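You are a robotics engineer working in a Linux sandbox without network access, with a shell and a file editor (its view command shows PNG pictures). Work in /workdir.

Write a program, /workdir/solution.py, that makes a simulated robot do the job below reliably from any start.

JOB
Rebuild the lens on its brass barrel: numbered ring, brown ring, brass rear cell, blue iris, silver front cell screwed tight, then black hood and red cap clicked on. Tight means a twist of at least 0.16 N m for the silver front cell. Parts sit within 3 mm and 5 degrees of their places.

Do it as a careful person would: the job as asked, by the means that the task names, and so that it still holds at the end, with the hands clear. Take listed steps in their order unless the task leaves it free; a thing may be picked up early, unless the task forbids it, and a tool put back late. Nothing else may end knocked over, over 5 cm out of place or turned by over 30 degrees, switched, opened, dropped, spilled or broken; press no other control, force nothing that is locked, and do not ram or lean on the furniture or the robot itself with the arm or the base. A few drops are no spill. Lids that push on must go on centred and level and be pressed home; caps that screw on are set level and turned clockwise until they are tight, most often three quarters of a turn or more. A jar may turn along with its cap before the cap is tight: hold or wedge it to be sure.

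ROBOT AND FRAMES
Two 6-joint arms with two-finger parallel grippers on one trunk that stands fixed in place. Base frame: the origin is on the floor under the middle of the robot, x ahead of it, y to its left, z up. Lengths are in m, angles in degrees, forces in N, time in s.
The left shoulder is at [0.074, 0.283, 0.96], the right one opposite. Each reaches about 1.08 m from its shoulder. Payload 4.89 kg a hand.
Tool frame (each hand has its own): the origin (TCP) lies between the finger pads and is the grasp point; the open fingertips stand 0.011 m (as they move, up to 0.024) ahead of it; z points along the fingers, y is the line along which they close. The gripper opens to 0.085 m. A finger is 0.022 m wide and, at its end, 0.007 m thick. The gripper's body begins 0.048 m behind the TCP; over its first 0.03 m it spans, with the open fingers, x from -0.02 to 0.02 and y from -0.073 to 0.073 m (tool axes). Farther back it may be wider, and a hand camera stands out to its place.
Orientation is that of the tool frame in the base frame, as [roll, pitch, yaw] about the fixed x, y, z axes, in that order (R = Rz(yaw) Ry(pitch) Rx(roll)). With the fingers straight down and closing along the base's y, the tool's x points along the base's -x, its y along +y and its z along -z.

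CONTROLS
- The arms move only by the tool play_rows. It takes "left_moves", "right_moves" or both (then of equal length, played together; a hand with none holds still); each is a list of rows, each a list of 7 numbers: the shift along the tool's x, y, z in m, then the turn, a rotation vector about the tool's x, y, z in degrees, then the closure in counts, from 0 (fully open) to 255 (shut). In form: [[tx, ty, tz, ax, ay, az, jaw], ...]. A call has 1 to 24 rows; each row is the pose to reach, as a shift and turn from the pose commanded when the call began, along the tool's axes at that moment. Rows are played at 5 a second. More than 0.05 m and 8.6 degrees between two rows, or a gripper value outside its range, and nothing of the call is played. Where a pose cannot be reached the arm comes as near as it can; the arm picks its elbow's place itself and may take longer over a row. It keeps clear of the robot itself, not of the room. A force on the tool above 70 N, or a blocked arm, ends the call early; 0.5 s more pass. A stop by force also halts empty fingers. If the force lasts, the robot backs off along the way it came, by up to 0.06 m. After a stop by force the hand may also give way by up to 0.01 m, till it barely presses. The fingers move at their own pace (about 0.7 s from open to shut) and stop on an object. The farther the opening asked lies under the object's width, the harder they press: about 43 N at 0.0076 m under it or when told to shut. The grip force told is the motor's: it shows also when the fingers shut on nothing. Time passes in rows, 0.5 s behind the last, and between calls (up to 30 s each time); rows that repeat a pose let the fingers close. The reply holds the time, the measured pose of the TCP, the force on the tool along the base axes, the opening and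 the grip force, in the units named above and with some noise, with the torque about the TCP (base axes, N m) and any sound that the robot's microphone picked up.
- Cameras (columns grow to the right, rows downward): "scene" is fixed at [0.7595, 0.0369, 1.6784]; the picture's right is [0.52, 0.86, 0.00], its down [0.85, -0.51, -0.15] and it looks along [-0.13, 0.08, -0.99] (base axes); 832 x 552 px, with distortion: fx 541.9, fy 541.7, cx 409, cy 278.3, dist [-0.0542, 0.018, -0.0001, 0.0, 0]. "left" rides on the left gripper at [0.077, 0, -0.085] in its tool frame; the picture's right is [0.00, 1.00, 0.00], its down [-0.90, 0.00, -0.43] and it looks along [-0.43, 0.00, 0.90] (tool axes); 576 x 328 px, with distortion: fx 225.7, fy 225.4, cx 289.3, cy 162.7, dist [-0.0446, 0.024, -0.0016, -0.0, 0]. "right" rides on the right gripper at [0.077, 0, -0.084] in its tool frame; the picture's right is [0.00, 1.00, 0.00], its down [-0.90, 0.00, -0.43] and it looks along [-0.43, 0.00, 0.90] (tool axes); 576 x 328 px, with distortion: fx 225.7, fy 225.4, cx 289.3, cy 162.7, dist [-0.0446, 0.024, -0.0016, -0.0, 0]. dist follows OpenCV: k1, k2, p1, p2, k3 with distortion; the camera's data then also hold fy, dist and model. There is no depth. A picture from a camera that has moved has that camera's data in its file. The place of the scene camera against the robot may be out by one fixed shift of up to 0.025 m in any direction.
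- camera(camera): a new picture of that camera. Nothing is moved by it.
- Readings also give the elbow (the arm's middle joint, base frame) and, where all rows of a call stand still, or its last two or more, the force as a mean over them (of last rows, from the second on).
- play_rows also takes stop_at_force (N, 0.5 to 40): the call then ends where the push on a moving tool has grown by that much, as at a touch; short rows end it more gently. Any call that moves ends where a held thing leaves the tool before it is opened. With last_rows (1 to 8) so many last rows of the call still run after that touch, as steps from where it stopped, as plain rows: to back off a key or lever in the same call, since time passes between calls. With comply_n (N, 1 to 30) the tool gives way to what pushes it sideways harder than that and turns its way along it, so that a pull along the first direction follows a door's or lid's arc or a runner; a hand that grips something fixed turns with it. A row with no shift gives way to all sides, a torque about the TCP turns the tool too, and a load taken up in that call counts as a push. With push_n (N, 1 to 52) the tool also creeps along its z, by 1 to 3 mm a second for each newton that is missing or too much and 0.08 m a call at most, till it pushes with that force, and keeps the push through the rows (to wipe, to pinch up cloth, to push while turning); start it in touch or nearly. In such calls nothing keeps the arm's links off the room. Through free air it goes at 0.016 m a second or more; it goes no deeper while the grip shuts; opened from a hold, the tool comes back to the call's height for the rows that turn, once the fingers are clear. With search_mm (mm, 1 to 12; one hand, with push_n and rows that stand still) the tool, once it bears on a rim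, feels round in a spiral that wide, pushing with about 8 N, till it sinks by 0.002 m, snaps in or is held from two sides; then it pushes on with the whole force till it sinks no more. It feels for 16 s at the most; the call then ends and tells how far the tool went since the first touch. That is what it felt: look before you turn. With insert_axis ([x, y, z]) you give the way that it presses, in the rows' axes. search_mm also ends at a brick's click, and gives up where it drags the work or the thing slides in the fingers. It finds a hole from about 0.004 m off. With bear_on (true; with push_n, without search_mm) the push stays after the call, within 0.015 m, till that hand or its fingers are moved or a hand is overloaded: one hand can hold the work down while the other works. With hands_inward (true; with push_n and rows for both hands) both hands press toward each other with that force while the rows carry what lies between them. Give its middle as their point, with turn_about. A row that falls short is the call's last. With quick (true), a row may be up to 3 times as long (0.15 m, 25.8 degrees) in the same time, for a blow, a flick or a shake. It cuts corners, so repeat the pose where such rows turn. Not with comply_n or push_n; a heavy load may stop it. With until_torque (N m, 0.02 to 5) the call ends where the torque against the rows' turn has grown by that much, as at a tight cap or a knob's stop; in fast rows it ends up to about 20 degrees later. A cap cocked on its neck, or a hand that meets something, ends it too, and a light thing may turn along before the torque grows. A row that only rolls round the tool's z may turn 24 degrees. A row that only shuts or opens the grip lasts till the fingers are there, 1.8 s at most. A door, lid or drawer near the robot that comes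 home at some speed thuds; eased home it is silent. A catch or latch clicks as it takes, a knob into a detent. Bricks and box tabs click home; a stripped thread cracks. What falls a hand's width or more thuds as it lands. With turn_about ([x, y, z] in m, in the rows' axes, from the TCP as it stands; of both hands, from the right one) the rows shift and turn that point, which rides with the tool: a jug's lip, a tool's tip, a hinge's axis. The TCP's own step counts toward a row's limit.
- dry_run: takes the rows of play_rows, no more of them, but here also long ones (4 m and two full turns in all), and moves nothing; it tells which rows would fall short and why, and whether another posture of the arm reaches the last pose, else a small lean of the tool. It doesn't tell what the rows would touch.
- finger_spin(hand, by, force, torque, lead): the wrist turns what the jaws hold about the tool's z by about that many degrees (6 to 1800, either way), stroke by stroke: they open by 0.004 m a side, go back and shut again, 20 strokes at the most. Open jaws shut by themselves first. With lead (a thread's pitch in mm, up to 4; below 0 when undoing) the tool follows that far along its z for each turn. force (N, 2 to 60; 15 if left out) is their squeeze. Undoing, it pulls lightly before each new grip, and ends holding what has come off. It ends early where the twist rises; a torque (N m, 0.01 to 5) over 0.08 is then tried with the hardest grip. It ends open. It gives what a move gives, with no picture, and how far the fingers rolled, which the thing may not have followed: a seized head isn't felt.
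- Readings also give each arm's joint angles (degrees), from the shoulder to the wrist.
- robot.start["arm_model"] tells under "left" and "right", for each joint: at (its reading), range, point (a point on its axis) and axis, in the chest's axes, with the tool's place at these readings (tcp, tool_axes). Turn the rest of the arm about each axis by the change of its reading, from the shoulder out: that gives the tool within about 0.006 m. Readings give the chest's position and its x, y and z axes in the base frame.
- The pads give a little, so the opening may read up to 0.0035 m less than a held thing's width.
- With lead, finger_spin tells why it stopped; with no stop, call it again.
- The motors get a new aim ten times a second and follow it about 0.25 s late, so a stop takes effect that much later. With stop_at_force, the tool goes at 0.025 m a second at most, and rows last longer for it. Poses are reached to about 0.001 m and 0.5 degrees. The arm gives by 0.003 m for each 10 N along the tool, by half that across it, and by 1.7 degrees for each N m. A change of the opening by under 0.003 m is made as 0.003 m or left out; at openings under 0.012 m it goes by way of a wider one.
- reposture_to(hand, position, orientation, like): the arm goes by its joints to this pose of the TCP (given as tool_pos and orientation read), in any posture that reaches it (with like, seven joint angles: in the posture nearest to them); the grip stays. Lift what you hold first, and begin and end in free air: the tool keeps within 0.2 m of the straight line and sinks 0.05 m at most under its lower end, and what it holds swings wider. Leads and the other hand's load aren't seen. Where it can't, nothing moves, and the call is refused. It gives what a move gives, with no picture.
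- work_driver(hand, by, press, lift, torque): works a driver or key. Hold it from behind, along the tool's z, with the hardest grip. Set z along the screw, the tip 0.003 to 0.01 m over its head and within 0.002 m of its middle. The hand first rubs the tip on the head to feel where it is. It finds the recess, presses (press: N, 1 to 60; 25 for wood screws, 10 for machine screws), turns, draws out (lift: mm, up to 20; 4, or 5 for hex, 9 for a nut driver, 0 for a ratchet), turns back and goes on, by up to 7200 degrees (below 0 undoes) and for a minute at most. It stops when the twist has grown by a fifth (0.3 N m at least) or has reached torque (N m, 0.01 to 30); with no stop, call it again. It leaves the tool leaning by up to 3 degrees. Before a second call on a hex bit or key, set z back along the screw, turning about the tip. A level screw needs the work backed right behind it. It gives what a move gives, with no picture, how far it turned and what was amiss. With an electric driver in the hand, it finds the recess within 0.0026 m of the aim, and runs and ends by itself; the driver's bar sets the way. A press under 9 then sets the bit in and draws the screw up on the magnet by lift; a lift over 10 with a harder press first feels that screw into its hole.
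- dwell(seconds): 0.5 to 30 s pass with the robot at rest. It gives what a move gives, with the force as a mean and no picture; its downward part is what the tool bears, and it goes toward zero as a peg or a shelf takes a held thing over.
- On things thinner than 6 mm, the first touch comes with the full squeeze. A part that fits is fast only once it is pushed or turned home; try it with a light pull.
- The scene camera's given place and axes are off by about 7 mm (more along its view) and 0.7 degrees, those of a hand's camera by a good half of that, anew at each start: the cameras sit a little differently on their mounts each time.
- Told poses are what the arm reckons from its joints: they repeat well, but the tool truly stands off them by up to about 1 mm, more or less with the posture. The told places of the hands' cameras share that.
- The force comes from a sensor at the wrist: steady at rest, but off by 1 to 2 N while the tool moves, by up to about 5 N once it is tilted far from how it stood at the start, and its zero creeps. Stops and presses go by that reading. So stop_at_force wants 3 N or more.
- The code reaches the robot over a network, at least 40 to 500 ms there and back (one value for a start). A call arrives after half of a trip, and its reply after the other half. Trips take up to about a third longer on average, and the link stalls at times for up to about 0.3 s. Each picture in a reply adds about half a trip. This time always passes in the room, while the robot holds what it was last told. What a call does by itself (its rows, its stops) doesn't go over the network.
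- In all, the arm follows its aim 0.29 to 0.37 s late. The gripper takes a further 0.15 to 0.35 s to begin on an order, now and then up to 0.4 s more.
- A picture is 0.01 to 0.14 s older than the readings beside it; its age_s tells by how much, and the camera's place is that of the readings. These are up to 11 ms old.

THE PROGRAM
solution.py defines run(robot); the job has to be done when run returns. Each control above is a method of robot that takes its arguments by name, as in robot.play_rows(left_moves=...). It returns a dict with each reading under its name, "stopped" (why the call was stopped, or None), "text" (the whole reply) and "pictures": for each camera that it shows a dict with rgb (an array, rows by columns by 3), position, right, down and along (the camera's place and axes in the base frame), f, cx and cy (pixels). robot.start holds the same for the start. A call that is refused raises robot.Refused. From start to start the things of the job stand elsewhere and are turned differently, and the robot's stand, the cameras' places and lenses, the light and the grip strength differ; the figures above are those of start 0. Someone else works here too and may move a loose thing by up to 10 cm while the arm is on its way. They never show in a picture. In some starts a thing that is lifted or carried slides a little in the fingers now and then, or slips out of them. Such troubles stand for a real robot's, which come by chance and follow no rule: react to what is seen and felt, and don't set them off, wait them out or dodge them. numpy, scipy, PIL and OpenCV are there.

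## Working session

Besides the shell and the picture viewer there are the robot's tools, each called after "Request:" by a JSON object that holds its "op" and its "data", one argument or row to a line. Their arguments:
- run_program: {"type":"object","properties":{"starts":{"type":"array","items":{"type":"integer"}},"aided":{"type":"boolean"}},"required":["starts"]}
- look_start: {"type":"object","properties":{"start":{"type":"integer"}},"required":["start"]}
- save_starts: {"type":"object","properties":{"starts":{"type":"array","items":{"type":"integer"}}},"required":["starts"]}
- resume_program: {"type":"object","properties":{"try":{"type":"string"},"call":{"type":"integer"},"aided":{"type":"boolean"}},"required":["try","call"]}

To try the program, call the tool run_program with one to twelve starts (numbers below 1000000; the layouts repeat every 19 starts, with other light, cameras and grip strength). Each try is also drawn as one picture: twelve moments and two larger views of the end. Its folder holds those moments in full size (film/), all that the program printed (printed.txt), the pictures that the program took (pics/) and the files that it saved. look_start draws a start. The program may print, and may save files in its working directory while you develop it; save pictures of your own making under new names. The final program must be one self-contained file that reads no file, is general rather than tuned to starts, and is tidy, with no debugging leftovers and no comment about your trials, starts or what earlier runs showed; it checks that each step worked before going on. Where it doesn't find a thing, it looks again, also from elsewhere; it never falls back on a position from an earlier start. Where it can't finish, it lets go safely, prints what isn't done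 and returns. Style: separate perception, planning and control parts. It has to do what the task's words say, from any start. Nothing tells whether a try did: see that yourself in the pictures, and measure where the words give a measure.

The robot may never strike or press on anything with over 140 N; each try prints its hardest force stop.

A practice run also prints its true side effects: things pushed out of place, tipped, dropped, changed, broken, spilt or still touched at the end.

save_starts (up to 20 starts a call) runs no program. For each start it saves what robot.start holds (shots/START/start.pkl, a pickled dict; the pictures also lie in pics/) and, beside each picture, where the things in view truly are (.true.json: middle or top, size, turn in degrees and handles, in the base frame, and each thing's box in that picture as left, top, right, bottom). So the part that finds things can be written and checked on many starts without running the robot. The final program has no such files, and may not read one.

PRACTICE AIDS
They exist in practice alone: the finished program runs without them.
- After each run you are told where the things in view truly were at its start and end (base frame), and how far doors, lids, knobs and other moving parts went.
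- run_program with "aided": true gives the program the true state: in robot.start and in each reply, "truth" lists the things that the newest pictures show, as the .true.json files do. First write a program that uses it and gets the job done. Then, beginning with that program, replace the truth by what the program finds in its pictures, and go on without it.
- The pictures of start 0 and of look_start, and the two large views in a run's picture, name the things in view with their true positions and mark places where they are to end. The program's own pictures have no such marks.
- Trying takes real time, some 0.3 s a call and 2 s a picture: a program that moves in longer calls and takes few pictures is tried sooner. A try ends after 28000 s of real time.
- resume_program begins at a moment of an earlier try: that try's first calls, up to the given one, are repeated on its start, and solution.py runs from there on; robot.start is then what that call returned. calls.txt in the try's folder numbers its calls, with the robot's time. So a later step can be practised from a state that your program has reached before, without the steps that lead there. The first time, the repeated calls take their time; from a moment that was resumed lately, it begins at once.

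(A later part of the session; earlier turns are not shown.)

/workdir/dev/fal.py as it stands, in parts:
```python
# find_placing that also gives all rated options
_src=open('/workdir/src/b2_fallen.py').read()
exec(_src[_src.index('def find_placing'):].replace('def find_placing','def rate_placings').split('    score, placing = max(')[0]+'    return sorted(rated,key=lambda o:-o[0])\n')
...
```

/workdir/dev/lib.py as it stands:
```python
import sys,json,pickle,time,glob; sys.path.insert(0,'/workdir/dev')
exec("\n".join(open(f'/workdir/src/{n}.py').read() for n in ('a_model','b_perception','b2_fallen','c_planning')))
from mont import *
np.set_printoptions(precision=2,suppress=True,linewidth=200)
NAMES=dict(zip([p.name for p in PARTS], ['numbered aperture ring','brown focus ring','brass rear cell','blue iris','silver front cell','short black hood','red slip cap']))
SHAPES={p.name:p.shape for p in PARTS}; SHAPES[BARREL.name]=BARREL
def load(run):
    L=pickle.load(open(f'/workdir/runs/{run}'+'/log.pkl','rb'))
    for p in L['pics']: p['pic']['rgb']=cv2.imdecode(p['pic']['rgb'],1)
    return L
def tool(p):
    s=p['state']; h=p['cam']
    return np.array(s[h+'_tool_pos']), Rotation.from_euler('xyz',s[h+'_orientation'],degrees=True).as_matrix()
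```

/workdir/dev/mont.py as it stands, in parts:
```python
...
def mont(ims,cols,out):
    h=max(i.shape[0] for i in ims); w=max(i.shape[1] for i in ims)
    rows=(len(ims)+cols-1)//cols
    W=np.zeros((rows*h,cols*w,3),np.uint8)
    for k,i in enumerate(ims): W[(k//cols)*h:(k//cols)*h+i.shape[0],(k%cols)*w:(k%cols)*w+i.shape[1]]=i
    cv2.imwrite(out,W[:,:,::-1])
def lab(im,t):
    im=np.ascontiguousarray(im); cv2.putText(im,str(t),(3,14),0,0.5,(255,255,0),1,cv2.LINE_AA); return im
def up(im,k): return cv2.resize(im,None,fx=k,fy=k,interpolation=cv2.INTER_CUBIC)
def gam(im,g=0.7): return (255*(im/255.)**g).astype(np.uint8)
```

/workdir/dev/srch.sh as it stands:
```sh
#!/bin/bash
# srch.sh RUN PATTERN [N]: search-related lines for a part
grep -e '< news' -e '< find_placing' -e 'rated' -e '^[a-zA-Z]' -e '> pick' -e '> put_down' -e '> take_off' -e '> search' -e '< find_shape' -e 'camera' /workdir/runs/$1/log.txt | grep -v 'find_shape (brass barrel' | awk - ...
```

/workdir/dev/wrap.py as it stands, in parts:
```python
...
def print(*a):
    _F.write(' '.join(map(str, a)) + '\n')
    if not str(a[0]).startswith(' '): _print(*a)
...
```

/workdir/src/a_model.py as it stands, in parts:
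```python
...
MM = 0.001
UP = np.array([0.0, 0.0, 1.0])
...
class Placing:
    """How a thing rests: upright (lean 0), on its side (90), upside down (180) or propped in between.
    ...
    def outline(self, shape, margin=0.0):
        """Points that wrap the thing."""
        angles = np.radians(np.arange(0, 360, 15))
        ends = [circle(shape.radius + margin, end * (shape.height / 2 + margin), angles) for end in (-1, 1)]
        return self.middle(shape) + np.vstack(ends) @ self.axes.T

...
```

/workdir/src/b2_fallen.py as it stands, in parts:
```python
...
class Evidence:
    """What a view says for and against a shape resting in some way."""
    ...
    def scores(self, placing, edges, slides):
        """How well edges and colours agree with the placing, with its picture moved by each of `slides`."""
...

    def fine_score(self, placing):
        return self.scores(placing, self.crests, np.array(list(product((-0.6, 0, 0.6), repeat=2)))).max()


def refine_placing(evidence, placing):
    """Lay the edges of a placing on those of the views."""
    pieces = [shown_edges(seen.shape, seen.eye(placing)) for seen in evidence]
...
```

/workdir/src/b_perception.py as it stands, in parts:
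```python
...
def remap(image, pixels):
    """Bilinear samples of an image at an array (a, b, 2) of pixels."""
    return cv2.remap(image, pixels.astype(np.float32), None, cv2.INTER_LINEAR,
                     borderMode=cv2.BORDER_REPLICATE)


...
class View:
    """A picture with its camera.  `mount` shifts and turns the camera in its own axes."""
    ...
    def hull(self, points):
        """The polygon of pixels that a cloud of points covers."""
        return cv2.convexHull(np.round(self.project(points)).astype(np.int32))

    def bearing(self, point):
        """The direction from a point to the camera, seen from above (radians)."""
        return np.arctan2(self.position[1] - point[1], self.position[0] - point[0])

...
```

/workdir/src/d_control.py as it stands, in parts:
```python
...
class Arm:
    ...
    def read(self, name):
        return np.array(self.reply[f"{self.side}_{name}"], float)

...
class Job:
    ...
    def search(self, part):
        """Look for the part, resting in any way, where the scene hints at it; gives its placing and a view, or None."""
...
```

```bash
cd /workdir && python3 - <<'P'
p='src/b2_fallen.py'; s=open(p).read()
a='''    def fine_score(self, placing):
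        return self.scores(placing, self.crests, np.array(list(product((-0.6, 0, 0.6), repeat=2)))).max()
'''
b='''    def fine_score(self, placing):
        """Colour that goes on all round the outline counts against it: that tells of a larger thing."""
        around = remap(self.colour, self.view.hull(placing.outline(self.shape, 4 * MM))).mean()
        slides = np.array(list(product((-0.6, 0, 0.6), repeat=2)))
        return self.scores(placing, self.crests, slides).max() - min(around, 0.6)
'''
assert a in s; open(p,'w').write(s.replace(a,b))
P
for f in runs/016_*/log.txt; do grep -A4 '> look_again' $f | grep -e 'find_placing' -e rated | paste - - | sed -e 's/< find_placing (\([a-z ]*\),.*= \(None\|L\).*tilt/\1 \2 tilt/' -e "s/^/${f:9:7}/" | tr -s ' \t' ' '; done | grep -v '^$' | cut -c1-90; echo; dev/srch.sh 016_start7 "black hood" 60 200
```

```text
start14 brass rear cell L tilt 180 rated l180y15:1.36
start15 blue iris L tilt 180 rated l180y11:1.40
start15 blue iris L tilt 90 rated l90y74:1.57
start17 blue iris L tilt 0 rated l180y213:1.33
start17 blue iris L tilt 90 rated l90y136:0.64
start17 silver front cell None tilt 0 rated l147y20:0.16
start17 silver front cell L tilt 0 rated l151y253:0.63
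start17 silver front cell L tilt 0 rated l180y-16:0.42
start17 silver front cell None tilt 0 rated l180y-1:-0.30
start17 silver front cell None tilt 0 rated l151y259:0.09
start17 silver front cell L tilt 0 rated l52y202:0.96
start17 silver front cell None tilt 0 rated l147y261:0.08
start17 silver front cell None tilt 0 rated l148y255:0.27
start17 silver front cell None tilt 0 rated l133y262:0.38

black hood: it slipped out of the fingers (injected)
 > search (black hood)
s83  < news (black hood) = ([591.13,-79.76,739.93],[279.13,68.24,739.93],[665.13,80.24,739.93])   TRUTH [0.592,-0.081,0.752] z [0.74,0.764] tilt 180
l84 l85 l86  < find_placing (black hood,[591.13,-79.76,739.93]) = L([591.82,-81.02,739.93] l180 y9) (10.3s)   TRUTH [0.592,-0.081,0.752] z [0.74,0.764] tilt 180
   rated l180y9:1.30 l13y104:0.87 l16y121:0.83 l0y-3:0.83 l165y285:0.71
 > pick (black hood,G(left P([589.27,-85.44,764.24] y60 t40) w55 hold [4.0,0.0,12.7] ax [0.64,0.0,0.77] end -50 c0.9))
l87  < find_placing (black hood,[591.82,-81.02,739.93]) = L([591.92,-80.79,739.93] l180 y16)   TRUTH [0.592,-0.081,0.752] z [0.74,0.764] tilt 180
   rated l180y16:1.18
 > put_down (black hood,P([670.58,-108.35,772.24] y45 t-50),L([661.88,-117.05,739.93] l90 y45))
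 > search (black hood)
s88  < news (black hood) = ([661.13,-113.76,739.93],[665.13,80.24,739.93],[277.13,86.24,739.93])   TRUTH [0.661,-0.117,0.768] z [0.737,0.798] tilt 90
l89 l90 l91  < find_placing (black hood,[661.13,-113.76,739.93]) = L([661.24,-116.77,739.93] l90 y45) (9.5s)   TRUTH [0.661,-0.117,0.768] z [0.737,0.798] tilt 90
   rated l90y45:0.95 l90y45:0.95 l90y225:0.60 l90y226:0.59 l105y41:0.25
 > pick (black hood,G(left P([655.23,-122.77,775.78] y45 t35) w55 hold [-2.0,0.0,11.95] ax [0.82,-0.0,-0.57] end -50 c0.5))
l92  < find_placing (black hood,[661.24,-116.77,739.93]) = L([661.55,-116.78,739.93] l90 y44)   TRUTH [0.661,-0.117,0.768] z [0.737,0.798] tilt 90
   rated l90y44:1.52
 > put_down (black hood,P([666.32,-92.61,763.47] y-135 t-50),L([671.88,-87.05,739.93] l0 y-135))
black hood: it slipped out of the fingers
 > search (black hood)
s93  < news (black hood) = ([697.13,-87.76,739.93],[665.13,78.24,739.93],[279.13,64.24,739.93])   TRUTH [0.697,-0.089,0.752] z [0.74,0.764] tilt 0
l94 l95 l96  < find_placing (black hood,[697.13,-87.76,739.93]) = L([697.28,-88.8,739.93] l0 y-7) (8.8s)   TRUTH [0.697,-0.089,0.752] z [0.74,0.764] tilt 0
   rated l0y-7:1.42 l5y191:1.12 l6y253:1.07 l180y8:0.66 l170y68:0.55
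 > pick (black hood,G(left P([697.28,-88.8,761.89] y45 t0) w55 hold [0.0,0.0,9.95] ax [-0.0,0.0,-1.0] end 0 c0.1))
l97  < find_shape (black hood,[697.28,-88.8,739.93]) = [697.09,-88.62,739.93]   TRUTH [0.697,-0.089,0.752] z [0.74,0.764] tilt 0
l98  < find_shape (black hood,[642.87,41.79,849.73]) = [649.97,38.85,843.41]   TRUTH [0.643,0.042,0.862] z [0.85,0.874] tilt 0
black hood: it does not come to its seat
 > take_off (black hood)
 > search (black hood)
s99  < news (black hood) = ([507.13,76.24,739.93],[279.13,70.24,739.93],[667.13,78.24,739.93])   TRUTH [0.51,0.072,0.768] z [0.732,0.803] tilt 90
l100 l101 l102  < find_placing (black hood,[507.13,76.24,739.93]) = L([509.43,71.98,739.93] l90 y170) (9.0s)   TRUTH [0.51,0.072,0.768] z [0.732,0.803] tilt 90
   rated l90y170:1.05 l90y171:1.04 l90y350:0.67 l105y344:0.34 l90y2:0.31
 > pick (black hood,G(left P([514.95,71.04,776.84] y-10 t-30) w55 hold [0.0,0.0,11.2] ax [-0.87,0.0,-0.5] end 40 c1.9))
l103  < find_placing (black hood,[509.43,71.98,739.93]) = L([509.69,72.11,739.93] l90 y172)   TRUTH [0.51,0.072,0.768] z [0.732,0.803] tilt 90
   rated l90y172:0.85
 > put_down (black hood,P([665.65,-83.45,769.1] y-30 t40),L([671.88,-87.05,739.93] l0 y150))
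 > search (black hood)
s104  < news (black hood) = ([667.13,-77.76,739.93],[665.13,78.24,739.93],[279.13,58.24,739.93])   TRUTH [0.667,-0.082,0.752] z [0.74,0.764] tilt 0
l105 l106 l107  < find_placing (black hood,[667.13,-77.76,739.93]) = L([666.79,-82.73,739.93] l0 y-7) (8.5s)   TRUTH [0.667,-0.082,0.752] z [0.74,0.764] tilt 0
   rated l0y-7:1.48 l7y249:1.22 l6y208:1.16 l180y6:0.72 l164y237:0.55
 > pick (black hood,G(left P([666.79,-82.73,761.89] y60 t0) w55 hold [0.0,0.0,9.95] ax [-0.0,0.0,-1.0] end 0 c0.2))
l108  < find_shape (black hood,[666.79,-82.73,739.93]) = [666.72,-82.46,739.93]   TRUTH [0.667,-0.082,0.752] z [0.74,0.764] tilt 0
l109  < find_shape (black hood,[643.07,42.02,850.23]) = [643.28,42.03,850.02]   TRUTH [0.643,0.042,0.862] z [0.85,0.874] tilt 0
l110  < find_shape (red cap,[590.26,130.66,739.93]) = [590.08,135.33,739.93]   TRUTH [0.59,0.136,0.746] z [0.74,0.751] tilt 0
 > pick (red cap,G(left P([590.08,135.33,760.63] y-60 t0) w56 hold [0.0,0.0,14.99] ax [-0.0,0.0,-1.0] end 0 c0.1))
l111  < find_shape (red cap,[590.08,135.33,739.93]) = [589.96,135.3,739.93]   TRUTH [0.59,0.136,0.746] z [0.74,0.751] tilt 0
l112  < find_shape (red cap,[643.88,42.08,866.93]) = [643.38,42.34,867.03]   TRUTH [0.644,0.042,0.873] z [0.867,0.879] tilt 0
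The lens is rebuilt.sed: -e expression #2, char 12: unknown option to 's'
sed: -e expression #2, char 12: unknown option to 's'
sed: -e expression #2, char 12: unknown option to 's'
sed: -e expression #2, char 12: unknown option to 's'
sed: -e expression #2, char 12: unknown option to 's'
sed: -e expression #2, char 12: unknown option to 's'
```

```bash
cd /workdir && n=$(grep -n 'camera left pic 98' runs/016_start7/log.txt | cut -d: -f1); sed -n "$n,+62p" runs/016_start7/log.txt | sed -e "s/{'stop_at_force': \([0-9]*\)}/sf\1/" -e 's/ (\(left\|right\) hand): the force on the tool changed.*//' -e 's/, /,/g' | cut -c1-190; echo; grep -h '< find_slide' runs/01[56]_*/log.txt | grep -v '= \[0.0, 0.0, 0.0\]' | sed -e 's/, /,/g' | cut -c1-200; grep -h '< find_slide' runs/01[56]_*/log.txt | wc -l
```

```text
   #439 camera left pic 98
 < find_shape (black hood,[642.87,41.79,849.73]) = [649.97,38.85,843.41] (0.2s)   TRUTH [0.643,0.042,0.862] z [0.85,0.874] tilt 0
 < find_slide (black hood,[642.87,41.79,849.73]) = [7.1,-2.94,-6.33] (0.2s)   TRUTH [0.643,0.042,0.862] z [0.85,0.874] tilt 0
   #440 t1325 l 5x[7.7,0.2,13.2][0,0,0,255] sf4 -> [636.1,45.3,858.8] [179.9,0.2,158.4] F [0.6,-0.7,0.5] M [0.08,0.08,0.04] w 54.3 49.3  
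   #441 t1329 l 17x[0.0,-0.0,19.0][0,0,0,255] sf4 -> [636.2,45.1,844.8] [180.0,0.2,158.4] F [0.2,-0.5,1.5] M [0.07,0.01,0.03] w 54.3 49.0 stopped in row 15
   #442 t1331 l 2x[0.0,0.0,0.0][0,0,0,55]  -> [636.2,45.1,844.8] [179.9,0.2,158.4] F [0.3,-0.8,0.9] M [0.12,0.06,0.03] w 67.2 0.2  
 > fix (black hood)
 > click (black hood)
   #443 t1332 l 2x[-0.1,0.0,-19.5][0,0,0,55]  -> [636.2,45.1,863.9] [179.9,0.2,158.4] F [0.9,-1.1,-0.1] M [0.13,0.14,0.03] w 67.2 0.0  
   #444 t1334 l 2x[-7.5,-0.1,-1.3][0,0,0,67]  -> [643.3,41.8,865.3] [-179.9,-0.3,157.9] F [-0.7,-0.2,0.4] M [0.01,-0.08,0.03] w 63.2 0.1  
   #445 t1336 l 4x[0.1,0.1,10.7][0,0,0,67] sf6 -> [643.0,41.8,854.3] [-179.9,-0.3,157.9] F [0.1,-0.8,0.4] M [0.12,0.02,0.03] w 63.2 0.1  
   #446 t1338 l 2x[0.0,0.0,0.0][0,0,0,255]  -> [643.0,41.8,854.3] [-180.0,-0.2,157.9] F [0.9,-0.3,0.8] M [0.05,0.14,0.04] w 0.0 38.7  
   #447 t1341 l 8x[0.0,0.0,0.0][0,0,0,255] {'push_n': 20} -> [642.9,41.8,846.1] [-180.0,0.0,157.9] F [-5.0,2.0,20.4] M [0.16,0.1,0.04] w 0.0 41.0  
   #448 t1344 l 8x[0.0,0.0,0.0][0,0,0,255] {'push_n': 30} -> [642.9,41.7,846.1] [-180.0,0.0,157.9] F [-7.1,3.2,28.9] M [0.18,0.17,0.04] w 0.0 40.6  
   #449 t1347 l 8x[0.0,0.0,0.0][0,0,0,255] {'push_n': 40} -> [642.9,41.7,846.1] [179.9,0.0,157.9] F [-9.4,4.4,39.3] M [0.24,0.26,0.05] w 0.0 41.2  
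   #450 t1349 l 8x[0.0,0.0,0.0][0,0,0,255] {'push_n': 52} -> [642.9,41.7,846.0] [179.9,0.1,157.9] F [-12.6,6.1,51.9] M [0.28,0.34,0.05] w 0.0 40.8  
   #451 t1352 l 8x[0.0,0.0,0.0][0,0,0,255] {'push_n': 2} -> [643.0,41.7,846.3] [180.0,-0.2,157.9] F [-0.3,-0.9,1.4] M [0.11,-0.06,0.04] w 0.0 38.7  
   #452 t1354 l 2x[0.0,0.0,0.0][0,0,0,67]  -> [642.9,42.4,845.6] [180.0,-0.1,157.9] F [-0.6,-0.5,1.0] M [0.09,-0.07,0.03] w 62.9 0.0  
 < click  = False (0.0s) 
 > feel_top (0.042,0.0983,0.008)
   #453 t1356 l 2x[0.4,0.6,-18.1][0,0,0,67]  -> [642.7,42.7,864.0] [180.0,-0.1,157.9] F [0.5,-0.5,0.0] M [0.07,0.09,0.03] w 62.9 0.0  
   #454 t1358 l 2x[-0.4,-0.1,-4.1][0,0,0,130]  -> [642.9,42.7,868.0] [180.0,-0.1,157.9] F [-0.3,0.2,0.1] M [-0.03,-0.05,0.03] w 42.1 0.2  
   #455 t1360 l 3x[-0.1,-0.1,3.9][0,0,0,130] sf4 -> [642.8,42.5,864.0] [180.0,-0.1,158.4] F [0.5,-0.4,0.6] M [0.05,0.09,0.04] w 42.1 0.1  
   #456 t1363 l 11x[0.0,-0.0,12.0][0,0,0,130] sf4 -> [643.0,42.4,852.6] [180.0,-0.1,158.4] F [-0.3,-0.2,0.5] M [0.03,-0.03,0.04] w 42.1 0.0  
 < fix  = False (0.1s) 
 > fix (black hood)
 > click (black hood)
   #457 t1365 l 2x[0.2,0.1,-17.2][0,0,0,130]  -> [642.9,42.7,869.5] [180.0,-0.1,158.4] F [0.1,-0.8,-0.4] M [0.13,0.01,0.02] w 42.1 0.1  
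   #458 t1367 l 2x[-0.2,-0.2,4.0][0,0,0,67]  -> [642.8,42.4,865.3] [180.0,-0.1,158.4] F [1.3,-1.1,0.7] M [0.18,0.19,0.05] w 62.9 0.0  
   #459 t1369 l 4x[-0.1,-0.0,10.7][0,0,0,67] sf6 -> [643.5,42.6,854.1] [180.0,-0.1,158.4] F [0.3,-0.3,0.9] M [0.04,0.04,0.04] w 62.9 0.1  
   #460 t1372 l 2x[0.0,0.0,0.0][0,0,0,255]  -> [643.4,42.5,854.1] [180.0,0.1,158.4] F [0.4,-0.7,0.5] M [0.12,0.08,0.04] w 0.0 36.5  
   #461 t1374 l 8x[0.0,0.0,0.0][0,0,0,255] {'push_n': 20} -> [643.7,42.3,846.1] [180.0,0.1,158.3] F [-4.3,2.0,20.3] M [0.18,0.25,0.04] w 0.0 40.6  
   #462 t1377 l 8x[0.0,0.0,0.0][0,0,0,255] {'push_n': 30} -> [643.7,42.3,846.1] [179.9,0.1,158.3] F [-6.3,3.4,29.0] M [0.19,0.33,0.04] w 0.0 40.8  
   #463 t1380 l 8x[0.0,0.0,0.0][0,0,0,255] {'push_n': 40} -> [643.7,42.3,846.1] [179.9,0.1,158.3] F [-8.9,5.0,39.2] M [0.2,0.38,0.04] w 0.0 40.9  
   #464 t1383 l 8x[0.0,0.0,0.0][0,0,0,255] {'push_n': 52} -> [643.7,42.2,846.0] [179.9,0.2,158.3] F [-11.8,6.1,51.9] M [0.31,0.49,0.04] w 0.0 40.7  
   #465 t1386 l 8x[0.0,0.0,0.0][0,0,0,255] {'push_n': 2} -> [643.8,42.3,846.3] [180.0,0.1,158.4] F [0.8,-0.3,1.3] M [0.05,0.07,0.05] w 0.0 36.9  
   #466 t1388 l 2x[0.0,0.0,0.0][0,0,0,67]  -> [643.6,42.5,845.7] [180.0,0.0,158.4] F [0.4,-0.5,0.1] M [0.08,0.04,0.05] w 62.4 0.0  
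 < click  = False (0.0s) 
 > feel_top (0.042,0.0983,0.008)
   #467 t1390 l 2x[0.3,0.1,-18.2][0,0,0,67]  -> [643.4,42.6,863.8] [180.0,0.0,158.3] F [0.4,-0.7,0.0] M [0.12,0.06,0.02] w 62.4 0.0  
   #468 t1391 l 2x[0.3,-0.4,-4.1][0,0,0,130]  -> [642.4,42.6,867.7] [180.0,0.0,158.3] F [0.1,-0.3,-0.5] M [0.05,0.01,0.01] w 41.6 0.0  
   #469 t1393 l 3x[-0.2,-0.0,3.8][0,0,0,130] sf4 -> [643.0,42.5,864.3] [180.0,0.0,158.4] F [0.1,-0.1,-0.4] M [0.02,0.02,0.02] w 41.6 0.0  
   #470 t1396 l 11x[0.0,-0.0,12.0][0,0,0,130] sf4 -> [642.9,42.2,851.9] [180.0,0.0,158.3] F [0.3,-0.4,0.7] M [0.06,0.06,0.04] w 41.6 0.1  
 < fix  = False (0.1s) 
black hood: it does not come to its seat
 > recover ()
   #471 t1398 l 2x[0.2,-0.1,-22.3][0,0,0,130]  -> [642.8,42.4,874.2] [180.0,0.0,158.3] F [-0.2,-0.4,0.5] M [0.06,-0.01,0.04] w 41.6 0.0  
 > fit (black hood)
 > take_off (black hood)
   #472 t1400 l 3x[0.1,0.1,-30.1][0,0,0,130]  -> [642.6,42.6,904.4] [180.0,0.0,158.4] F [0.8,-0.5,-0.3] M [0.08,0.12,0.05] w 41.6 0.0  
   #473 t1404 l 14x[-0.4,-0.1,11.1][0,0,-90,2]  -> [642.6,42.4,893.4] [-179.9,0.2,-112.2] F [0.3,-0.7,-0.1] M [0.11,0.04,0.03] w 84.8 0.2  
   #474 t1408 l 15x[0.0,-0.1,55.5][0,0,0,2] sf4 -> [643.1,42.0,838.3] [-179.9,-0.1,-111.8] F [0.2,-0.7,0.7] M [0.07,0.02,0.04] w 84.8 0.2  
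   #475 t1411 l 2x[0.0,0.0,0.0][0,0,0,255]  -> [643.2,42.0,838.4] [-179.9,-0.1,-111.9] F [0.2,-0.5,0.9] M [0.07,0.02,0.04] w 43.5 50.2  
   #476 t1413 l 2x[0.0,0.0,0.0][0,0,0,2]  -> [643.2,42.0,838.4] [-179.9,-0.1,-111.9] F [0.3,-0.8,0.6] M [0.1,0.03,0.03] w 84.8 0.1  
   #477 t1415 l 3x[0.2,-0.2,-55.6][0,0,0,2]  -> [643.1,42.0,893.5] [-179.9,-0.1,-111.9] F [0.3,-0.8,0.1] M [0.13,0.04,0.01] w 84.8 0.0  
   #478 t1417 l 2x[-0.2,0.1,0.1][0,0,0,2]  -> [643.2,41.9,893.3] [-179.9,-0.1,-111.9] F [0.4,-0.8,0.0] M [0.13,0.06,0.02] w 84.8 0.0  
   #479 t1420 l 13x[-0.1,0.1,45.7][0,0,0,2] sf4 -> [643.1,41.7,847.3] [-179.9,-0.1,-111.9] F [-0.3,-0.2,0.3] M [0.04,-0.05,0.04] w 84.8 0.0  
   #480 t1423 l 2x[0.0,0.0,0.0][0,0,0,255]  -> [643.1,41.7,847.4] [-179.9,-0.1,-111.9] F [-0.1,0.0,0.1] M [0.03,-0.03,0.04] w 0.0 38.1  
   #481 t1426 l 2x[0.0,0.0,0.0][0,0,0,2]  -> [643.1,41.7,847.3] [-179.9,-0.1,-111.9] F [-0.2,0.1,0.5] M [0.0,-0.04,0.05] w 84.5 0.0  
 > take (black hood)
 > locate (black hood)
 > search (black hood)
 > scene_view ()

 < find_slide (blue iris,[713.54,-29.17,839.02]) = [0.0,0.0,1.67] (0.2s)   TRUTH [0.715,-0.028,0.847] z [0.84,0.854] tilt 0
 < find_slide (black hood,[642.87,41.79,849.73]) = [7.1,-2.94,-6.33] (0.2s)   TRUTH [0.643,0.042,0.862] z [0.85,0.874] tilt 0
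 < find_slide (red cap,[643.64,42.72,865.32]) = [-7.02,-3.5,8.39] (0.2s)   TRUTH [0.64,0.041,0.874] z [0.864,0.885] tilt 7
 < find_slide (red cap,[636.41,39.5,874.34]) = [3.77,1.34,-5.16] (0.2s)   TRUTH [0.64,0.041,0.876] z [0.866,0.885] tilt 5
111
```

```bash
cd /workdir && cat > /tmp/v.py <<'P'
exec(open('/workdir/dev/lib.py').read())
L=load('016_start7')
mont([lab(np.ascontiguousarray(up(gam(L['pics'][i]['pic']['rgb'][60:328,140:440]),2)),str(i)) for i in (98,109)],2,'/tmp/m.png')
P
cat dev/mont.py; python3 /tmp/v.py
```

```text
import cv2,numpy as np
def mont(ims,cols,out):
    h=max(i.shape[0] for i in ims); w=max(i.shape[1] for i in ims)
    rows=(len(ims)+cols-1)//cols
    W=np.zeros((rows*h,cols*w,3),np.uint8)
    for k,i in enumerate(ims): W[(k//cols)*h:(k//cols)*h+i.shape[0],(k%cols)*w:(k%cols)*w+i.shape[1]]=i
    cv2.imwrite(out,W[:,:,::-1])
def lab(im,t):
    im=np.ascontiguousarray(im); cv2.putText(im,str(t),(3,14),0,0.5,(255,255,0),1,cv2.LINE_AA); return im
def up(im,k): return cv2.resize(im,None,fx=k,fy=k,interpolation=cv2.INTER_CUBIC)
def gam(im,g=0.7): return (255*(im/255.)**g).astype(np.uint8)
```

View /tmp/m.png

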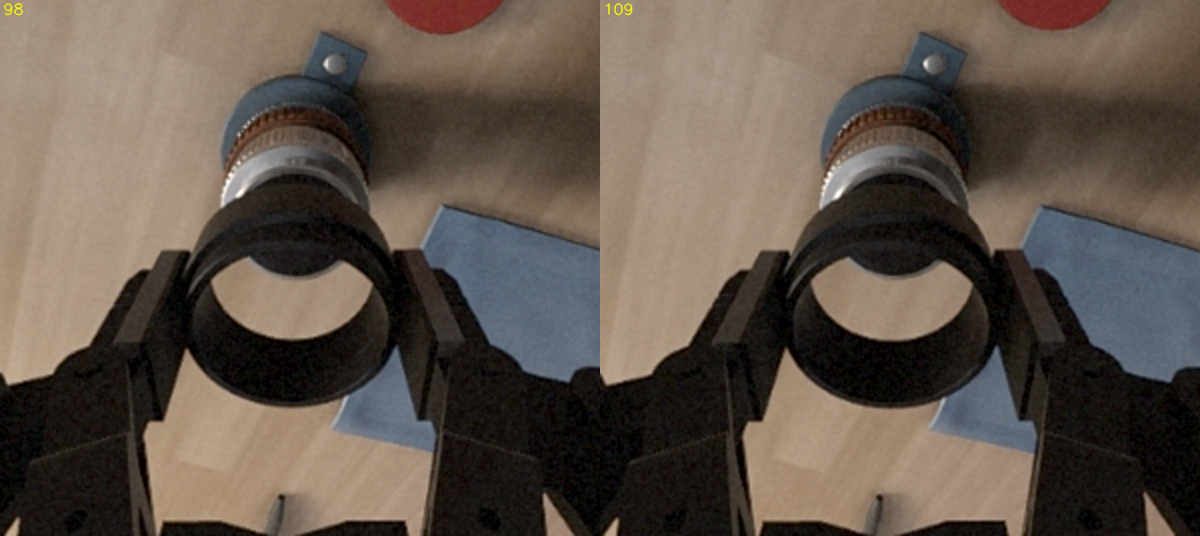

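```bash
cd /workdir && grep -l '7.02, -3.5, 8.39' runs/*/log.txt; f=$(grep -l '7.02, -3.5, 8.39' runs/*/log.txt); grep -B9 -A22 '7.02, -3.5, 8.39' $f | sed -e "s/{'stop_at_force': \([0-9]*\)}/sf\1/" -e 's/ (\(left\|right\) hand): the force on the tool changed.*//' -e 's/, /,/g' | cut -c1-200; cat dev/t_held.py | head -40
```

```text
runs/016_start9/log.txt
   #346 t868 r 3x[-5.6,-0.8,0.1][0,0,0,51] sf6 -> [616.6,101.3,796.1] [179.9,0.0,134.9] F [0.7,0.5,0.8] M [-0.08,0.13,-0.01] w 68.3 0.1  
   #347 t872 r 13x[0.1,-0.1,35.1][0,0,0,51] sf4 -> [616.4,101.1,761.2] [179.9,0.0,134.9] F [0.3,0.6,0.5] M [-0.09,0.05,0.02] w 68.3 0.0  
   #348 t874 r 2x[0.0,0.0,0.0][0,0,0,255]  -> [612.8,97.4,763.0] [-178.9,-0.1,135.0] F [-11.9,-13.1,8.0] M [-0.05,0.27,-0.24] w 56.0 38.0  
 > set_on (red cap)
   #349 t876 r 6x[-0.2,-5.0,-127.3][0,0,0,255]  -> [612.4,97.9,888.4] [-179.6,-0.1,135.4] F [0.9,0.9,-0.7] M [-0.14,0.15,-0.01] w 56.0 36.5  
   #350 t880 r 12x[-60.4,-17.5,0.0][0,0,-73,255]  -> [643.8,42.8,888.0] [-180.0,0.1,-151.7] F [0.7,0.8,-0.4] M [-0.12,0.11,0.0] w 56.0 36.7  
 > check_hold (red cap)
   #351 camera right pic 64
 < find_shape (red cap,[643.64,42.72,865.32]) = [636.63,39.22,873.71] (0.2s)   TRUTH [0.64,0.041,0.874] z [0.864,0.885] tilt 7
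 < find_slide (red cap,[643.64,42.72,865.32]) = [-7.02,-3.5,8.39] (0.2s)   TRUTH [0.64,0.041,0.874] z [0.864,0.885] tilt 7
   #352 t883 r 9x[-7.8,0.0,27.6][0,0,0,255] sf4 -> [650.2,46.6,861.1] [180.0,0.0,-151.8] F [0.2,0.0,2.4] M [-0.03,0.13,0.01] w 56.0 36.9  
   #353 t885 r 17x[0.0,0.0,18.3][0,0,0,255] sf4 -> [650.3,46.6,860.5] [180.0,0.0,-151.8] F [1.0,0.5,1.0] M [-0.04,0.14,0.0] w 56.0 36.8 stopped in row 5
   #354 t896 r 4x[0.0,0.0,0.0][0,0,0,255] {'push_n': 8,'search_mm': 3} -> [647.0,45.3,852.4] [-179.0,-0.7,-150.4] F [-0.2,-1.5,1.1] M [-0.04,0.09,0.0] w 55.7 35.9 stopped in row 4 (right hand): it san
 > check_hold (red cap)
   #355 camera right pic 65
 < find_shape (red cap,[640.0,41.15,838.23]) = [643.11,41.49,833.72] (0.2s)   TRUTH [0.644,0.043,0.839] z [0.829,0.849] tilt 6
 < find_slide (red cap,[640.0,41.15,838.23]) = [0.0,0.0,0.0] (0.2s)   TRUTH [0.644,0.043,0.839] z [0.829,0.849] tilt 6
   #356 t898 r 3x[0.4,-0.6,-36.0][-1,0,0,255]  -> [647.4,45.6,888.5] [179.9,-0.8,-150.4] F [0.5,-0.1,-0.6] M [0.0,0.08,-0.02] w 55.7 35.4  
   #357 t900 r 2x[4.8,-0.5,0.2][0,-1,2,255]  -> [643.5,43.3,888.6] [-179.9,-0.1,-151.9] F [0.5,0.1,0.2] M [-0.01,0.09,-0.01] w 55.7 35.1  
 > check_hold (red cap)
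   #358 camera right pic 66
 < find_shape (red cap,[636.41,39.5,874.34]) = [640.18,40.84,869.17] (0.2s)   TRUTH [0.64,0.041,0.876] z [0.866,0.885] tilt 5
 < find_slide (red cap,[636.41,39.5,874.34]) = [3.77,1.34,-5.16] (0.2s)   TRUTH [0.64,0.041,0.876] z [0.866,0.885] tilt 5
   #359 t903 r 7x[-3.9,-0.1,22.7][0,0,0,255] sf4 -> [647.4,44.6,865.8] [-179.9,-0.1,-151.9] F [-0.2,0.3,-0.1] M [-0.04,-0.02,0.0] w 55.7 36.0  
   #360 t906 r 17x[0.0,0.0,18.3][0,0,0,255] sf4 -> [647.2,44.8,852.1] [-179.9,-0.1,-151.9] F [-0.2,-0.6,1.4] M [0.05,0.06,0.02] w 55.7 35.9 stopped in row 15
   #361 t908 r 2x[0.0,0.0,0.0][0,0,0,50]  -> [647.2,44.8,852.1] [-179.9,-0.1,-151.9] F [0.3,-0.5,0.6] M [0.07,0.06,0.0] w 68.3 0.0  
 > fix (red cap)
 > click (red cap)
   #362 t910 r 2x[0.0,-0.0,-15.8][0,0,0,50]  -> [647.4,44.6,867.7] [-179.9,-0.1,-151.9] F [0.5,0.0,0.1] M [-0.01,0.08,-0.03] w 68.3 0.1  
   #363 t912 r 2x[4.6,-0.0,-7.3][0,0,0,255]  -> [643.3,42.6,874.9] [180.0,0.1,-151.9] F [0.1,0.2,0.0] M [-0.02,0.03,-0.01] w 0.0 30.5  
   #364 t913 r 3x[0.0,-0.0,6.4][0,0,0,255] sf6 -> [643.3,42.6,868.5] [180.0,0.1,-151.9] F [1.0,0.4,0.9] M [-0.07,0.17,0.0] w 0.0 30.9  
   #365 t915 r 2x[0.0,0.0,0.0][0,0,0,255]  -> [643.4,42.6,868.7] [180.0,0.1,-151.9] F [0.9,0.3,0.7] M [-0.06,0.16,0.0] w 0.0 30.8  
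exec(open('/workdir/dev/lib.py').read())
import os
out=[]
for d in sorted(glob.glob('/workdir/runs/01[23]_*')):
    L=load(os.path.basename(d)+'/../'+os.path.basename(d)) if 0 else pickle.load(open(d+'/log.pkl','rb'))
    for f in L['fits']:
        if f['name']!='find_held': continue
        p=L['pics'][f['pic']]; pos,R=tool(p)
        t=[t for t in p['truth'] if t['name']==NAMES[f['shape']]]
        if not t: continue
        t=t[0]; sh=SHAPES[f['shape']]
        true=np.array(t['centre'])-UP*sh.height/2
        exp=f['args'][0]; 
        dt=R.T@(true-exp)*1e3; ds=R.T@(f['res']['foot']-exp)*1e3 if f['res'] else np.full(3,np.nan)
        out.append((f['shape'],os.path.basename(d)[4:],f['pic'],dt,ds,t['tilt'],f['res'] and round(f['res']['lean'],1),f['res'] and round(f['res']['match'],2)))
seen=set()
for o in sorted(out,key=lambda o:o[0]):
    k=(o[0],o[1])
    if k in seen: continue
    seen.add(k); print('%-18s %-8s %3d'%o[:3],'true',np.round(o[3],1),'seen',np.round(o[4],1),*o[5:])
```

```bash
cd /workdir && cat > dev/t_slide.py <<'P'
exec(open('/workdir/dev/lib.py').read())
import os
out=[]
XS=np.arange(-6,6.1,1.0); ZS=np.arange(-12,9.1,1.0)
for d in sorted(glob.glob('/workdir/runs/01[2356]_*'))[int(sys.argv[1])::2]:
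    L=load(os.path.basename(d))
    for f in L['fits']:
        if f['name'] not in ('find_held','find_slide'): continue
        p=L['pics'][f['pic']]; pos,R=tool(p)
        t=[t for t in p['truth'] or [] if t['name']==NAMES[f['shape']]]
        if not t or f['mount'] is None: continue
        t=t[0]; sh=SHAPES[f['shape']]; exp=f['args'][0]; v=View(p['pic'],f['mount'])
        b=v.bearing(exp); ex=np.array([np.cos(b),np.sin(b),0])
        dt=(np.array(t['centre'])-UP*sh.height/2-exp)*1e3
        e=Evidence(v,sh); t0=time.time()
        S=np.array([[e.fine_score(Placing(exp+(x*ex+z*UP)*MM)) for z in ZS] for x in XS])
        out.append(dict(name=sh.name,run=os.path.basename(d),pic=f['pic'],true=(dt@ex,dt[2]),tilt=t['tilt'],S=S,z=exp[2],dt=time.time()-t0))
pickle.dump(out,open(f'/tmp/slide{sys.argv[1]}.pkl','wb')); print(len(out),out[0]['dt'])
P
export OMP_NUM_THREADS=1 OPENBLAS_NUM_THREADS=1; (timeout 560 python3 dev/t_slide.py 0 & timeout 560 python3 dev/t_slide.py 1; wait)
cat > /tmp/ev2.py <<'P'
import pickle,numpy as np
R=pickle.load(open('/tmp/slide0.pkl','rb'))+pickle.load(open('/tmp/slide1.pkl','rb'))
XS=np.arange(-6,6.1,1.0); ZS=np.arange(-12,9.1,1.0)
for name in dict.fromkeys(r['name'] for r in R):
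    Q=[r for r in R if r['name']==name]; print(name,len(Q),'score0 pct',np.round(np.percentile([r['S'][6,12] for r in Q],[0,10,50,100]),2))
    for r in Q:
        S=r['S']; i,j=np.unravel_index(S.argmax(),S.shape); jz=S[6].argmax()
        if max(abs(XS[i]),abs(ZS[j]))>2 or abs(ZS[jz])>1 or np.abs(r['true']).max()>2.2:
            print(f"   {r['run'][1:3]}.{r['run'][9:]}.{r['pic']} true {r['true'][0]:.1f},{r['true'][1]:.1f} t{r['tilt']} | zero {S[6,12]:.2f} | z {ZS[jz]:.0f}:{S[6,jz]:.2f} | best {XS[i]:.0f},{ZS[j]:.0f}:{S[i,j]:.2f}")
P
python3 /tmp/ev2.py
```

```text
116 0.9095077514648438
112 0.9179344177246094
numbered ring 34 score0 pct [0.12 0.14 0.32 0.71]
   15.18.17 true 0.5,1.0 t0 | zero 0.14 | z 1:0.21 | best 2,3:0.57
   16.1.22 true 0.3,-0.1 t0 | zero 0.13 | z 1:0.15 | best 3,3:0.57
   12.4.17 true -1.0,-0.1 t0 | zero 0.45 | z 1:0.47 | best 2,3:0.61
   12.9.17 true -0.6,-0.3 t0 | zero 0.23 | z 1:0.28 | best 2,3:0.49
   13.2.17 true 0.1,-0.5 t0 | zero 0.14 | z 1:0.16 | best 3,3:0.49
   13.4.17 true -0.1,-0.3 t0 | zero 0.33 | z 1:0.36 | best 3,4:0.63
   13.8.17 true -0.9,-0.6 t0 | zero 0.39 | z 1:0.47 | best 2,3:0.64
   15.9.22 true 0.1,-0.2 t0 | zero 0.29 | z 1:0.39 | best 2,3:0.47
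   16.2.22 true -0.4,-0.3 t0 | zero 0.19 | z 0:0.19 | best 3,3:0.55
   16.4.22 true 0.6,-0.3 t0 | zero 0.31 | z 1:0.35 | best 3,3:0.62
brown ring 35 score0 pct [0.02 0.47 0.83 1.09]
   13.5.20 true 0.6,-1.6 t0 | zero 0.36 | z -3:0.82 | best 0,-3:0.82
   13.6.21 true -0.9,-0.6 t6 | zero 0.02 | z 4:0.20 | best -4,-5:0.44
brass rear cell 47 score0 pct [0.5  0.57 0.83 1.1 ]
   12.0.25 true 0.0,-0.1 t0 | zero 0.82 | z -1:0.84 | best -1,-3:0.85
   12.5.23 true 0.7,0.9 t0 | zero 0.89 | z -2:0.98 | best -3,-5:0.99
   13.11.23 true -0.3,0.2 t0 | zero 0.88 | z -2:0.93 | best -1,-3:0.94
   13.5.23 true 0.6,-0.9 t1 | zero 0.55 | z -2:0.96 | best -2,-6:0.99
   15.1.56 true -0.3,0.1 t0 | zero 0.95 | z 0:0.95 | best -2,-3:1.00
   15.18.28 true 0.1,0.6 t0 | zero 0.80 | z -1:0.81 | best -2,-3:0.83
   15.5.28 true 0.6,-0.6 t0 | zero 0.92 | z -1:0.96 | best -2,-5:1.02
   16.1.43 true -0.3,-0.8 t0 | zero 0.89 | z -1:0.91 | best -3,-5:1.01
   16.17.24 true 0.4,-0.5 t1 | zero 1.04 | z 0:1.04 | best -3,-5:1.06
   16.3.28 true -0.2,-0.6 t0 | zero 0.73 | z -2:1.00 | best -1,-3:1.03
   16.7.46 true 0.6,0.7 t0 | zero 0.73 | z 0:0.73 | best -2,-4:0.77
   13.10.26 true 0.1,0.5 t0 | zero 0.93 | z 0:0.93 | best -2,-3:0.98
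   13.16.29 true -4.7,-3.6 t0 | zero 0.67 | z 0:0.67 | best -3,-5:0.81
   13.16.30 true -4.2,-5.9 t0 | zero 0.69 | z -2:0.91 | best -4,-7:1.10
   13.16.31 true -4.2,-4.7 t0 | zero 0.53 | z -2:0.67 | best -2,-4:0.79
   13.16.32 true -4.3,-5.6 t0 | zero 0.74 | z -2:0.98 | best -3,-6:1.12
   13.16.33 true -4.1,-4.7 t0 | zero 0.55 | z -2:0.71 | best -2,-5:0.85
   13.16.37 true -4.7,-4.2 t0 | zero 0.60 | z -1:0.67 | best -3,-4:0.70
   13.16.38 true -4.3,-5.7 t1 | zero 0.57 | z -2:0.91 | best -3,-6:1.08
   13.16.39 true -4.7,-5.1 t1 | zero 0.50 | z -2:0.72 | best -3,-5:0.85
   13.16.40 true -3.9,-6.2 t1 | zero 0.63 | z -3:0.90 | best -2,-6:1.02
   13.16.41 true -3.9,-5.4 t1 | zero 0.57 | z -3:0.71 | best -5,-8:0.80
   13.16.45 true -3.5,-3.3 t0 | zero 0.76 | z -1:0.79 | best -2,-3:0.84
   13.16.46 true -3.8,-4.6 t0 | zero 0.71 | z -2:1.04 | best -2,-4:1.06
   13.16.47 true -3.3,-3.8 t0 | zero 0.57 | z -2:0.72 | best -1,-4:0.79
   13.16.48 true -3.2,-5.3 t0 | zero 0.57 | z -3:1.09 | best -2,-5:1.14
   13.16.49 true -4.8,-4.5 t0 | zero 0.66 | z -1:0.72 | best -3,-4:0.90
   13.4.26 true 0.5,0.1 t0 | zero 0.76 | z -2:0.83 | best -2,-4:0.88
   13.6.24 true -1.0,-1.2 t0 | zero 0.83 | z -1:0.89 | best -4,-6:1.02
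   13.8.26 true -0.3,-0.6 t0 | zero 0.84 | z -2:0.98 | best -2,-4:1.02
   15.16.61 true -0.1,-0.7 t0 | zero 1.06 | z 0:1.06 | best -2,-3:1.09
   15.21.38 true 0.7,0.7 t0 | zero 0.96 | z 0:0.96 | best -2,-3:1.05
   16.4.33 true -1.2,-0.2 t0 | zero 0.71 | z 1:0.72 | best -3,-3:0.82
blue iris 46 score0 pct [-0.21  0.33  0.82  1.33]
   12.0.28 true 0.4,-1.0 t0 | zero 0.82 | z -2:0.99 | best -4,-5:1.04
   12.5.26 true 0.5,2.9 t1 | zero 0.45 | z 1:0.97 | best -2,0:1.09
   13.5.29 true -0.2,3.4 t171 | zero 0.01 | z 3:0.08 | best -2,2:0.18
   13.5.30 true 0.4,3.9 t179 | zero -0.11 | z 4:0.70 | best -1,3:0.73
   15.1.64 true -0.5,-0.4 t0 | zero 0.82 | z -1:0.88 | best -2,-3:1.00
   13.4.29 true 0.3,0.7 t0 | zero 1.23 | z 0:1.23 | best -2,-3:1.29
   13.6.27 true -1.0,-7.8 t1 | zero -0.21 | z -8:1.01 | best -1,-9:1.08
   16.14.46 true -1.8,1.0 t0 | zero 0.16 | z 2:0.91 | best -4,-3:1.04
   16.2.56 true -0.7,-0.4 t0 | zero 0.93 | z -1:0.97 | best -3,-4:1.08
silver front cell 23 score0 pct [0.56 0.67 0.83 1.16]
black hood 21 score0 pct [-0.42  0.33  0.62  1.  ]
   12.0.34 true -0.6,3.3 t0 | zero -0.30 | z 5:0.51 | best -1,2:0.65
   13.11.32 true 0.0,-6.6 t1 | zero -0.42 | z -6:0.51 | best 1,-6:0.55
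   13.2.32 true -0.7,-0.1 t0 | zero 0.83 | z -1:0.88 | best 1,3:0.91
   13.6.36 true -0.7,-0.0 t0 | zero 0.77 | z 2:0.85 | best -1,-1:0.97
   16.12.60 true -0.2,-1.2 t0 | zero 0.38 | z 2:0.61 | best -1,-1:0.65
red cap 22 score0 pct [0.3  0.4  0.82 0.98]
   13.4.41 true -0.1,4.9 t0 | zero 0.39 | z 5:1.02 | best 1,6:1.04
   16.9.64 true 4.0,3.0 t7 | zero 0.53 | z 1:0.68 | best 2,-4:0.74
   16.9.65 true -4.4,-4.9 t6 | zero 0.38 | z -2:0.51 | best -6,-7:0.72
   16.9.66 true -3.9,-4.0 t5 | zero 0.30 | z -2:0.58 | best -5,-6:0.78
```

```bash
cd /workdir && cat > /tmp/v.py <<'P'
exec(open('/workdir/dev/lib.py').read())
L=load('016_start9')
mont([lab(np.ascontiguousarray(up(gam(L['pics'][i]['pic']['rgb'][20:328,100:480]),1.4)),str(i)) for i in (61,62,63)],3,'/tmp/m.png')
P
python3 /tmp/v.py; dev/srch.sh 016_start9 "red cap" 9 220
```

```text
red cap: it slipped out of the fingers (injected)
 > search (red cap)
s59  < news (red cap) = ([613.43,102.44,740.22])   TRUTH [0.613,0.104,0.749] z [0.739,0.76] tilt 7
r60 r61 r62  < find_placing (red cap,[613.43,102.44,740.22]) = L([612.82,105.62,740.22] l0 y-10) (9.0s)   TRUTH [0.613,0.104,0.749] z [0.739,0.76] tilt 7
   rated l16y318:0.92 l0y-10:0.90 l165y136:0.90 l15y338:0.88 l180y-11:0.87
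 > pick (red cap,G(right P([612.82,105.62,760.91] y-45 t0) w56 hold [0.0,0.0,14.99] ax [-0.0,-0.0,-1.0] end 0 c4.3))
r63  < find_shape (red cap,[612.82,105.62,740.22]) = None   TRUTH [0.613,0.104,0.749] z [0.739,0.76] tilt 7
 < find_placing (red cap,[612.82,105.62,740.22]) = L([616.2,101.14,740.22] l0 y-8)   TRUTH [0.613,0.104,0.749] z [0.739,0.76] tilt 7
   rated l0y-8:0.69
```

View /tmp/m.png

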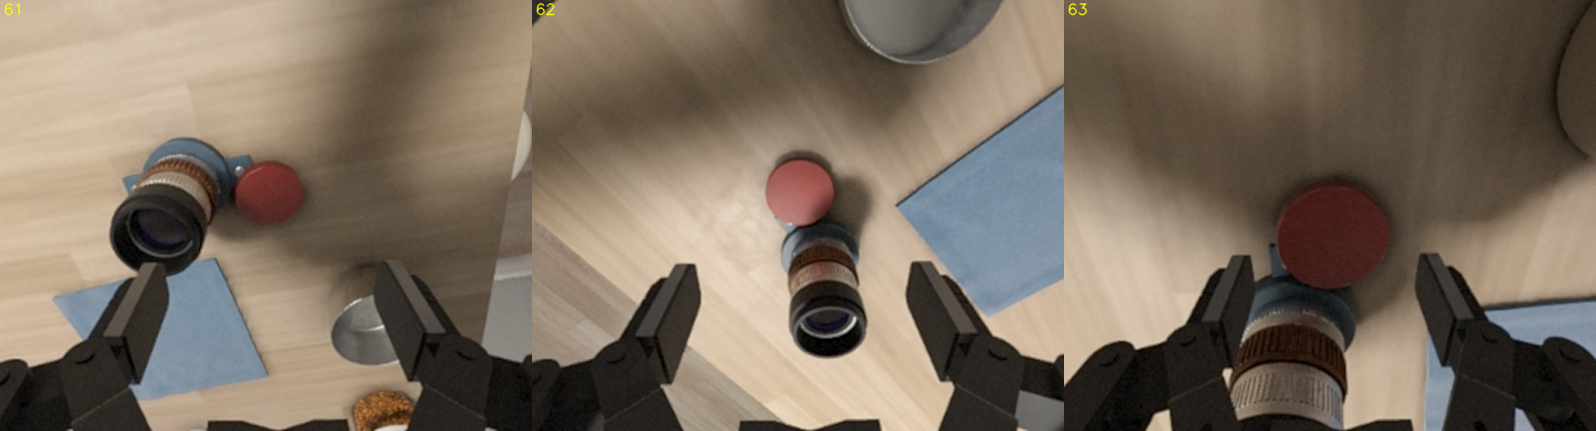

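```bash
cd /workdir && python3 - <<'P'
import re,glob,numpy as np
out=[]
for f in sorted(glob.glob('runs/01[56]_*/log.txt')):
    prev=None; inpick=None
    for l in open(f):
        if l.startswith(' > pick'): inpick=l.split(',')[0][9:]
        m=re.search(r'#(\d+) .* F \[(.*?)\] M',l)
        if m:
            F=np.array(eval(m[2]))
            if inpick and '2x[0.0, 0.0, 0.0][0, 0, 0, 255]' in l: out.append((round(float(np.linalg.norm((F-prev)[:2])),1),round(float((F-prev)[2]),1),inpick,f[5:17],m[1])); inpick=None
            prev=F
print(len(out)); 
for o in sorted(out)[::-1][:12]: print(o)
print(np.percentile([o[0] for o in out],[50,90]),np.percentile([o[1] for o in out],[0,50,90,100]))
P
grep -n 'lifts' src/*.py
```

```text
203
(18.3, 7.5, 'red cap', '016_start9/l', '348')
(2.0, 6.4, 'silver front cell', '015_start9/l', '244')
(2.0, 5.4, 'silver front cell', '015_start9/l', '260')
(1.7, 6.5, 'silver front cell', '015_start9/l', '213')
(1.7, 4.2, 'red cap', '015_start18/', '319')
(1.6, 1.7, 'silver front cell', '016_start3/l', '196')
(1.3, 3.3, 'brown ring', '016_start14/', '91')
(1.2, 0.0, 'black hood', '016_start1/l', '423')
(1.0, 0.5, 'numbered ring', '015_start21/', '52')
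(1.0, 0.0, 'brass rear cell', '016_start4/l', '109')
(1.0, -0.5, 'brown ring', '016_start1/l', '109')
(0.9, 0.3, 'red cap', '015_start21/', '413')
[0.3 0.7] [-0.8   0.1   0.68  7.5 ]
src/b_perception.py:173:def find_shape(view, shape, centre, span, lifts=(0,), spread=(5 * MM, 5 * MM, 0), not_at=None):
src/b_perception.py:174:    """The foot of an upright shape round `centre`, at one of `lifts` over it, or None."""
src/b_perception.py:175:    peaks = [peak for lift in lifts for peak in circle_peaks(view, shape, centre + UP * lift, span, 40)]
src/b_perception.py:256:    seen = find_shape(view, shape, foot, 10 * MM, lifts=np.arange(-12, 9, 2) * MM, spread=(3 * MM,) * 3)
```

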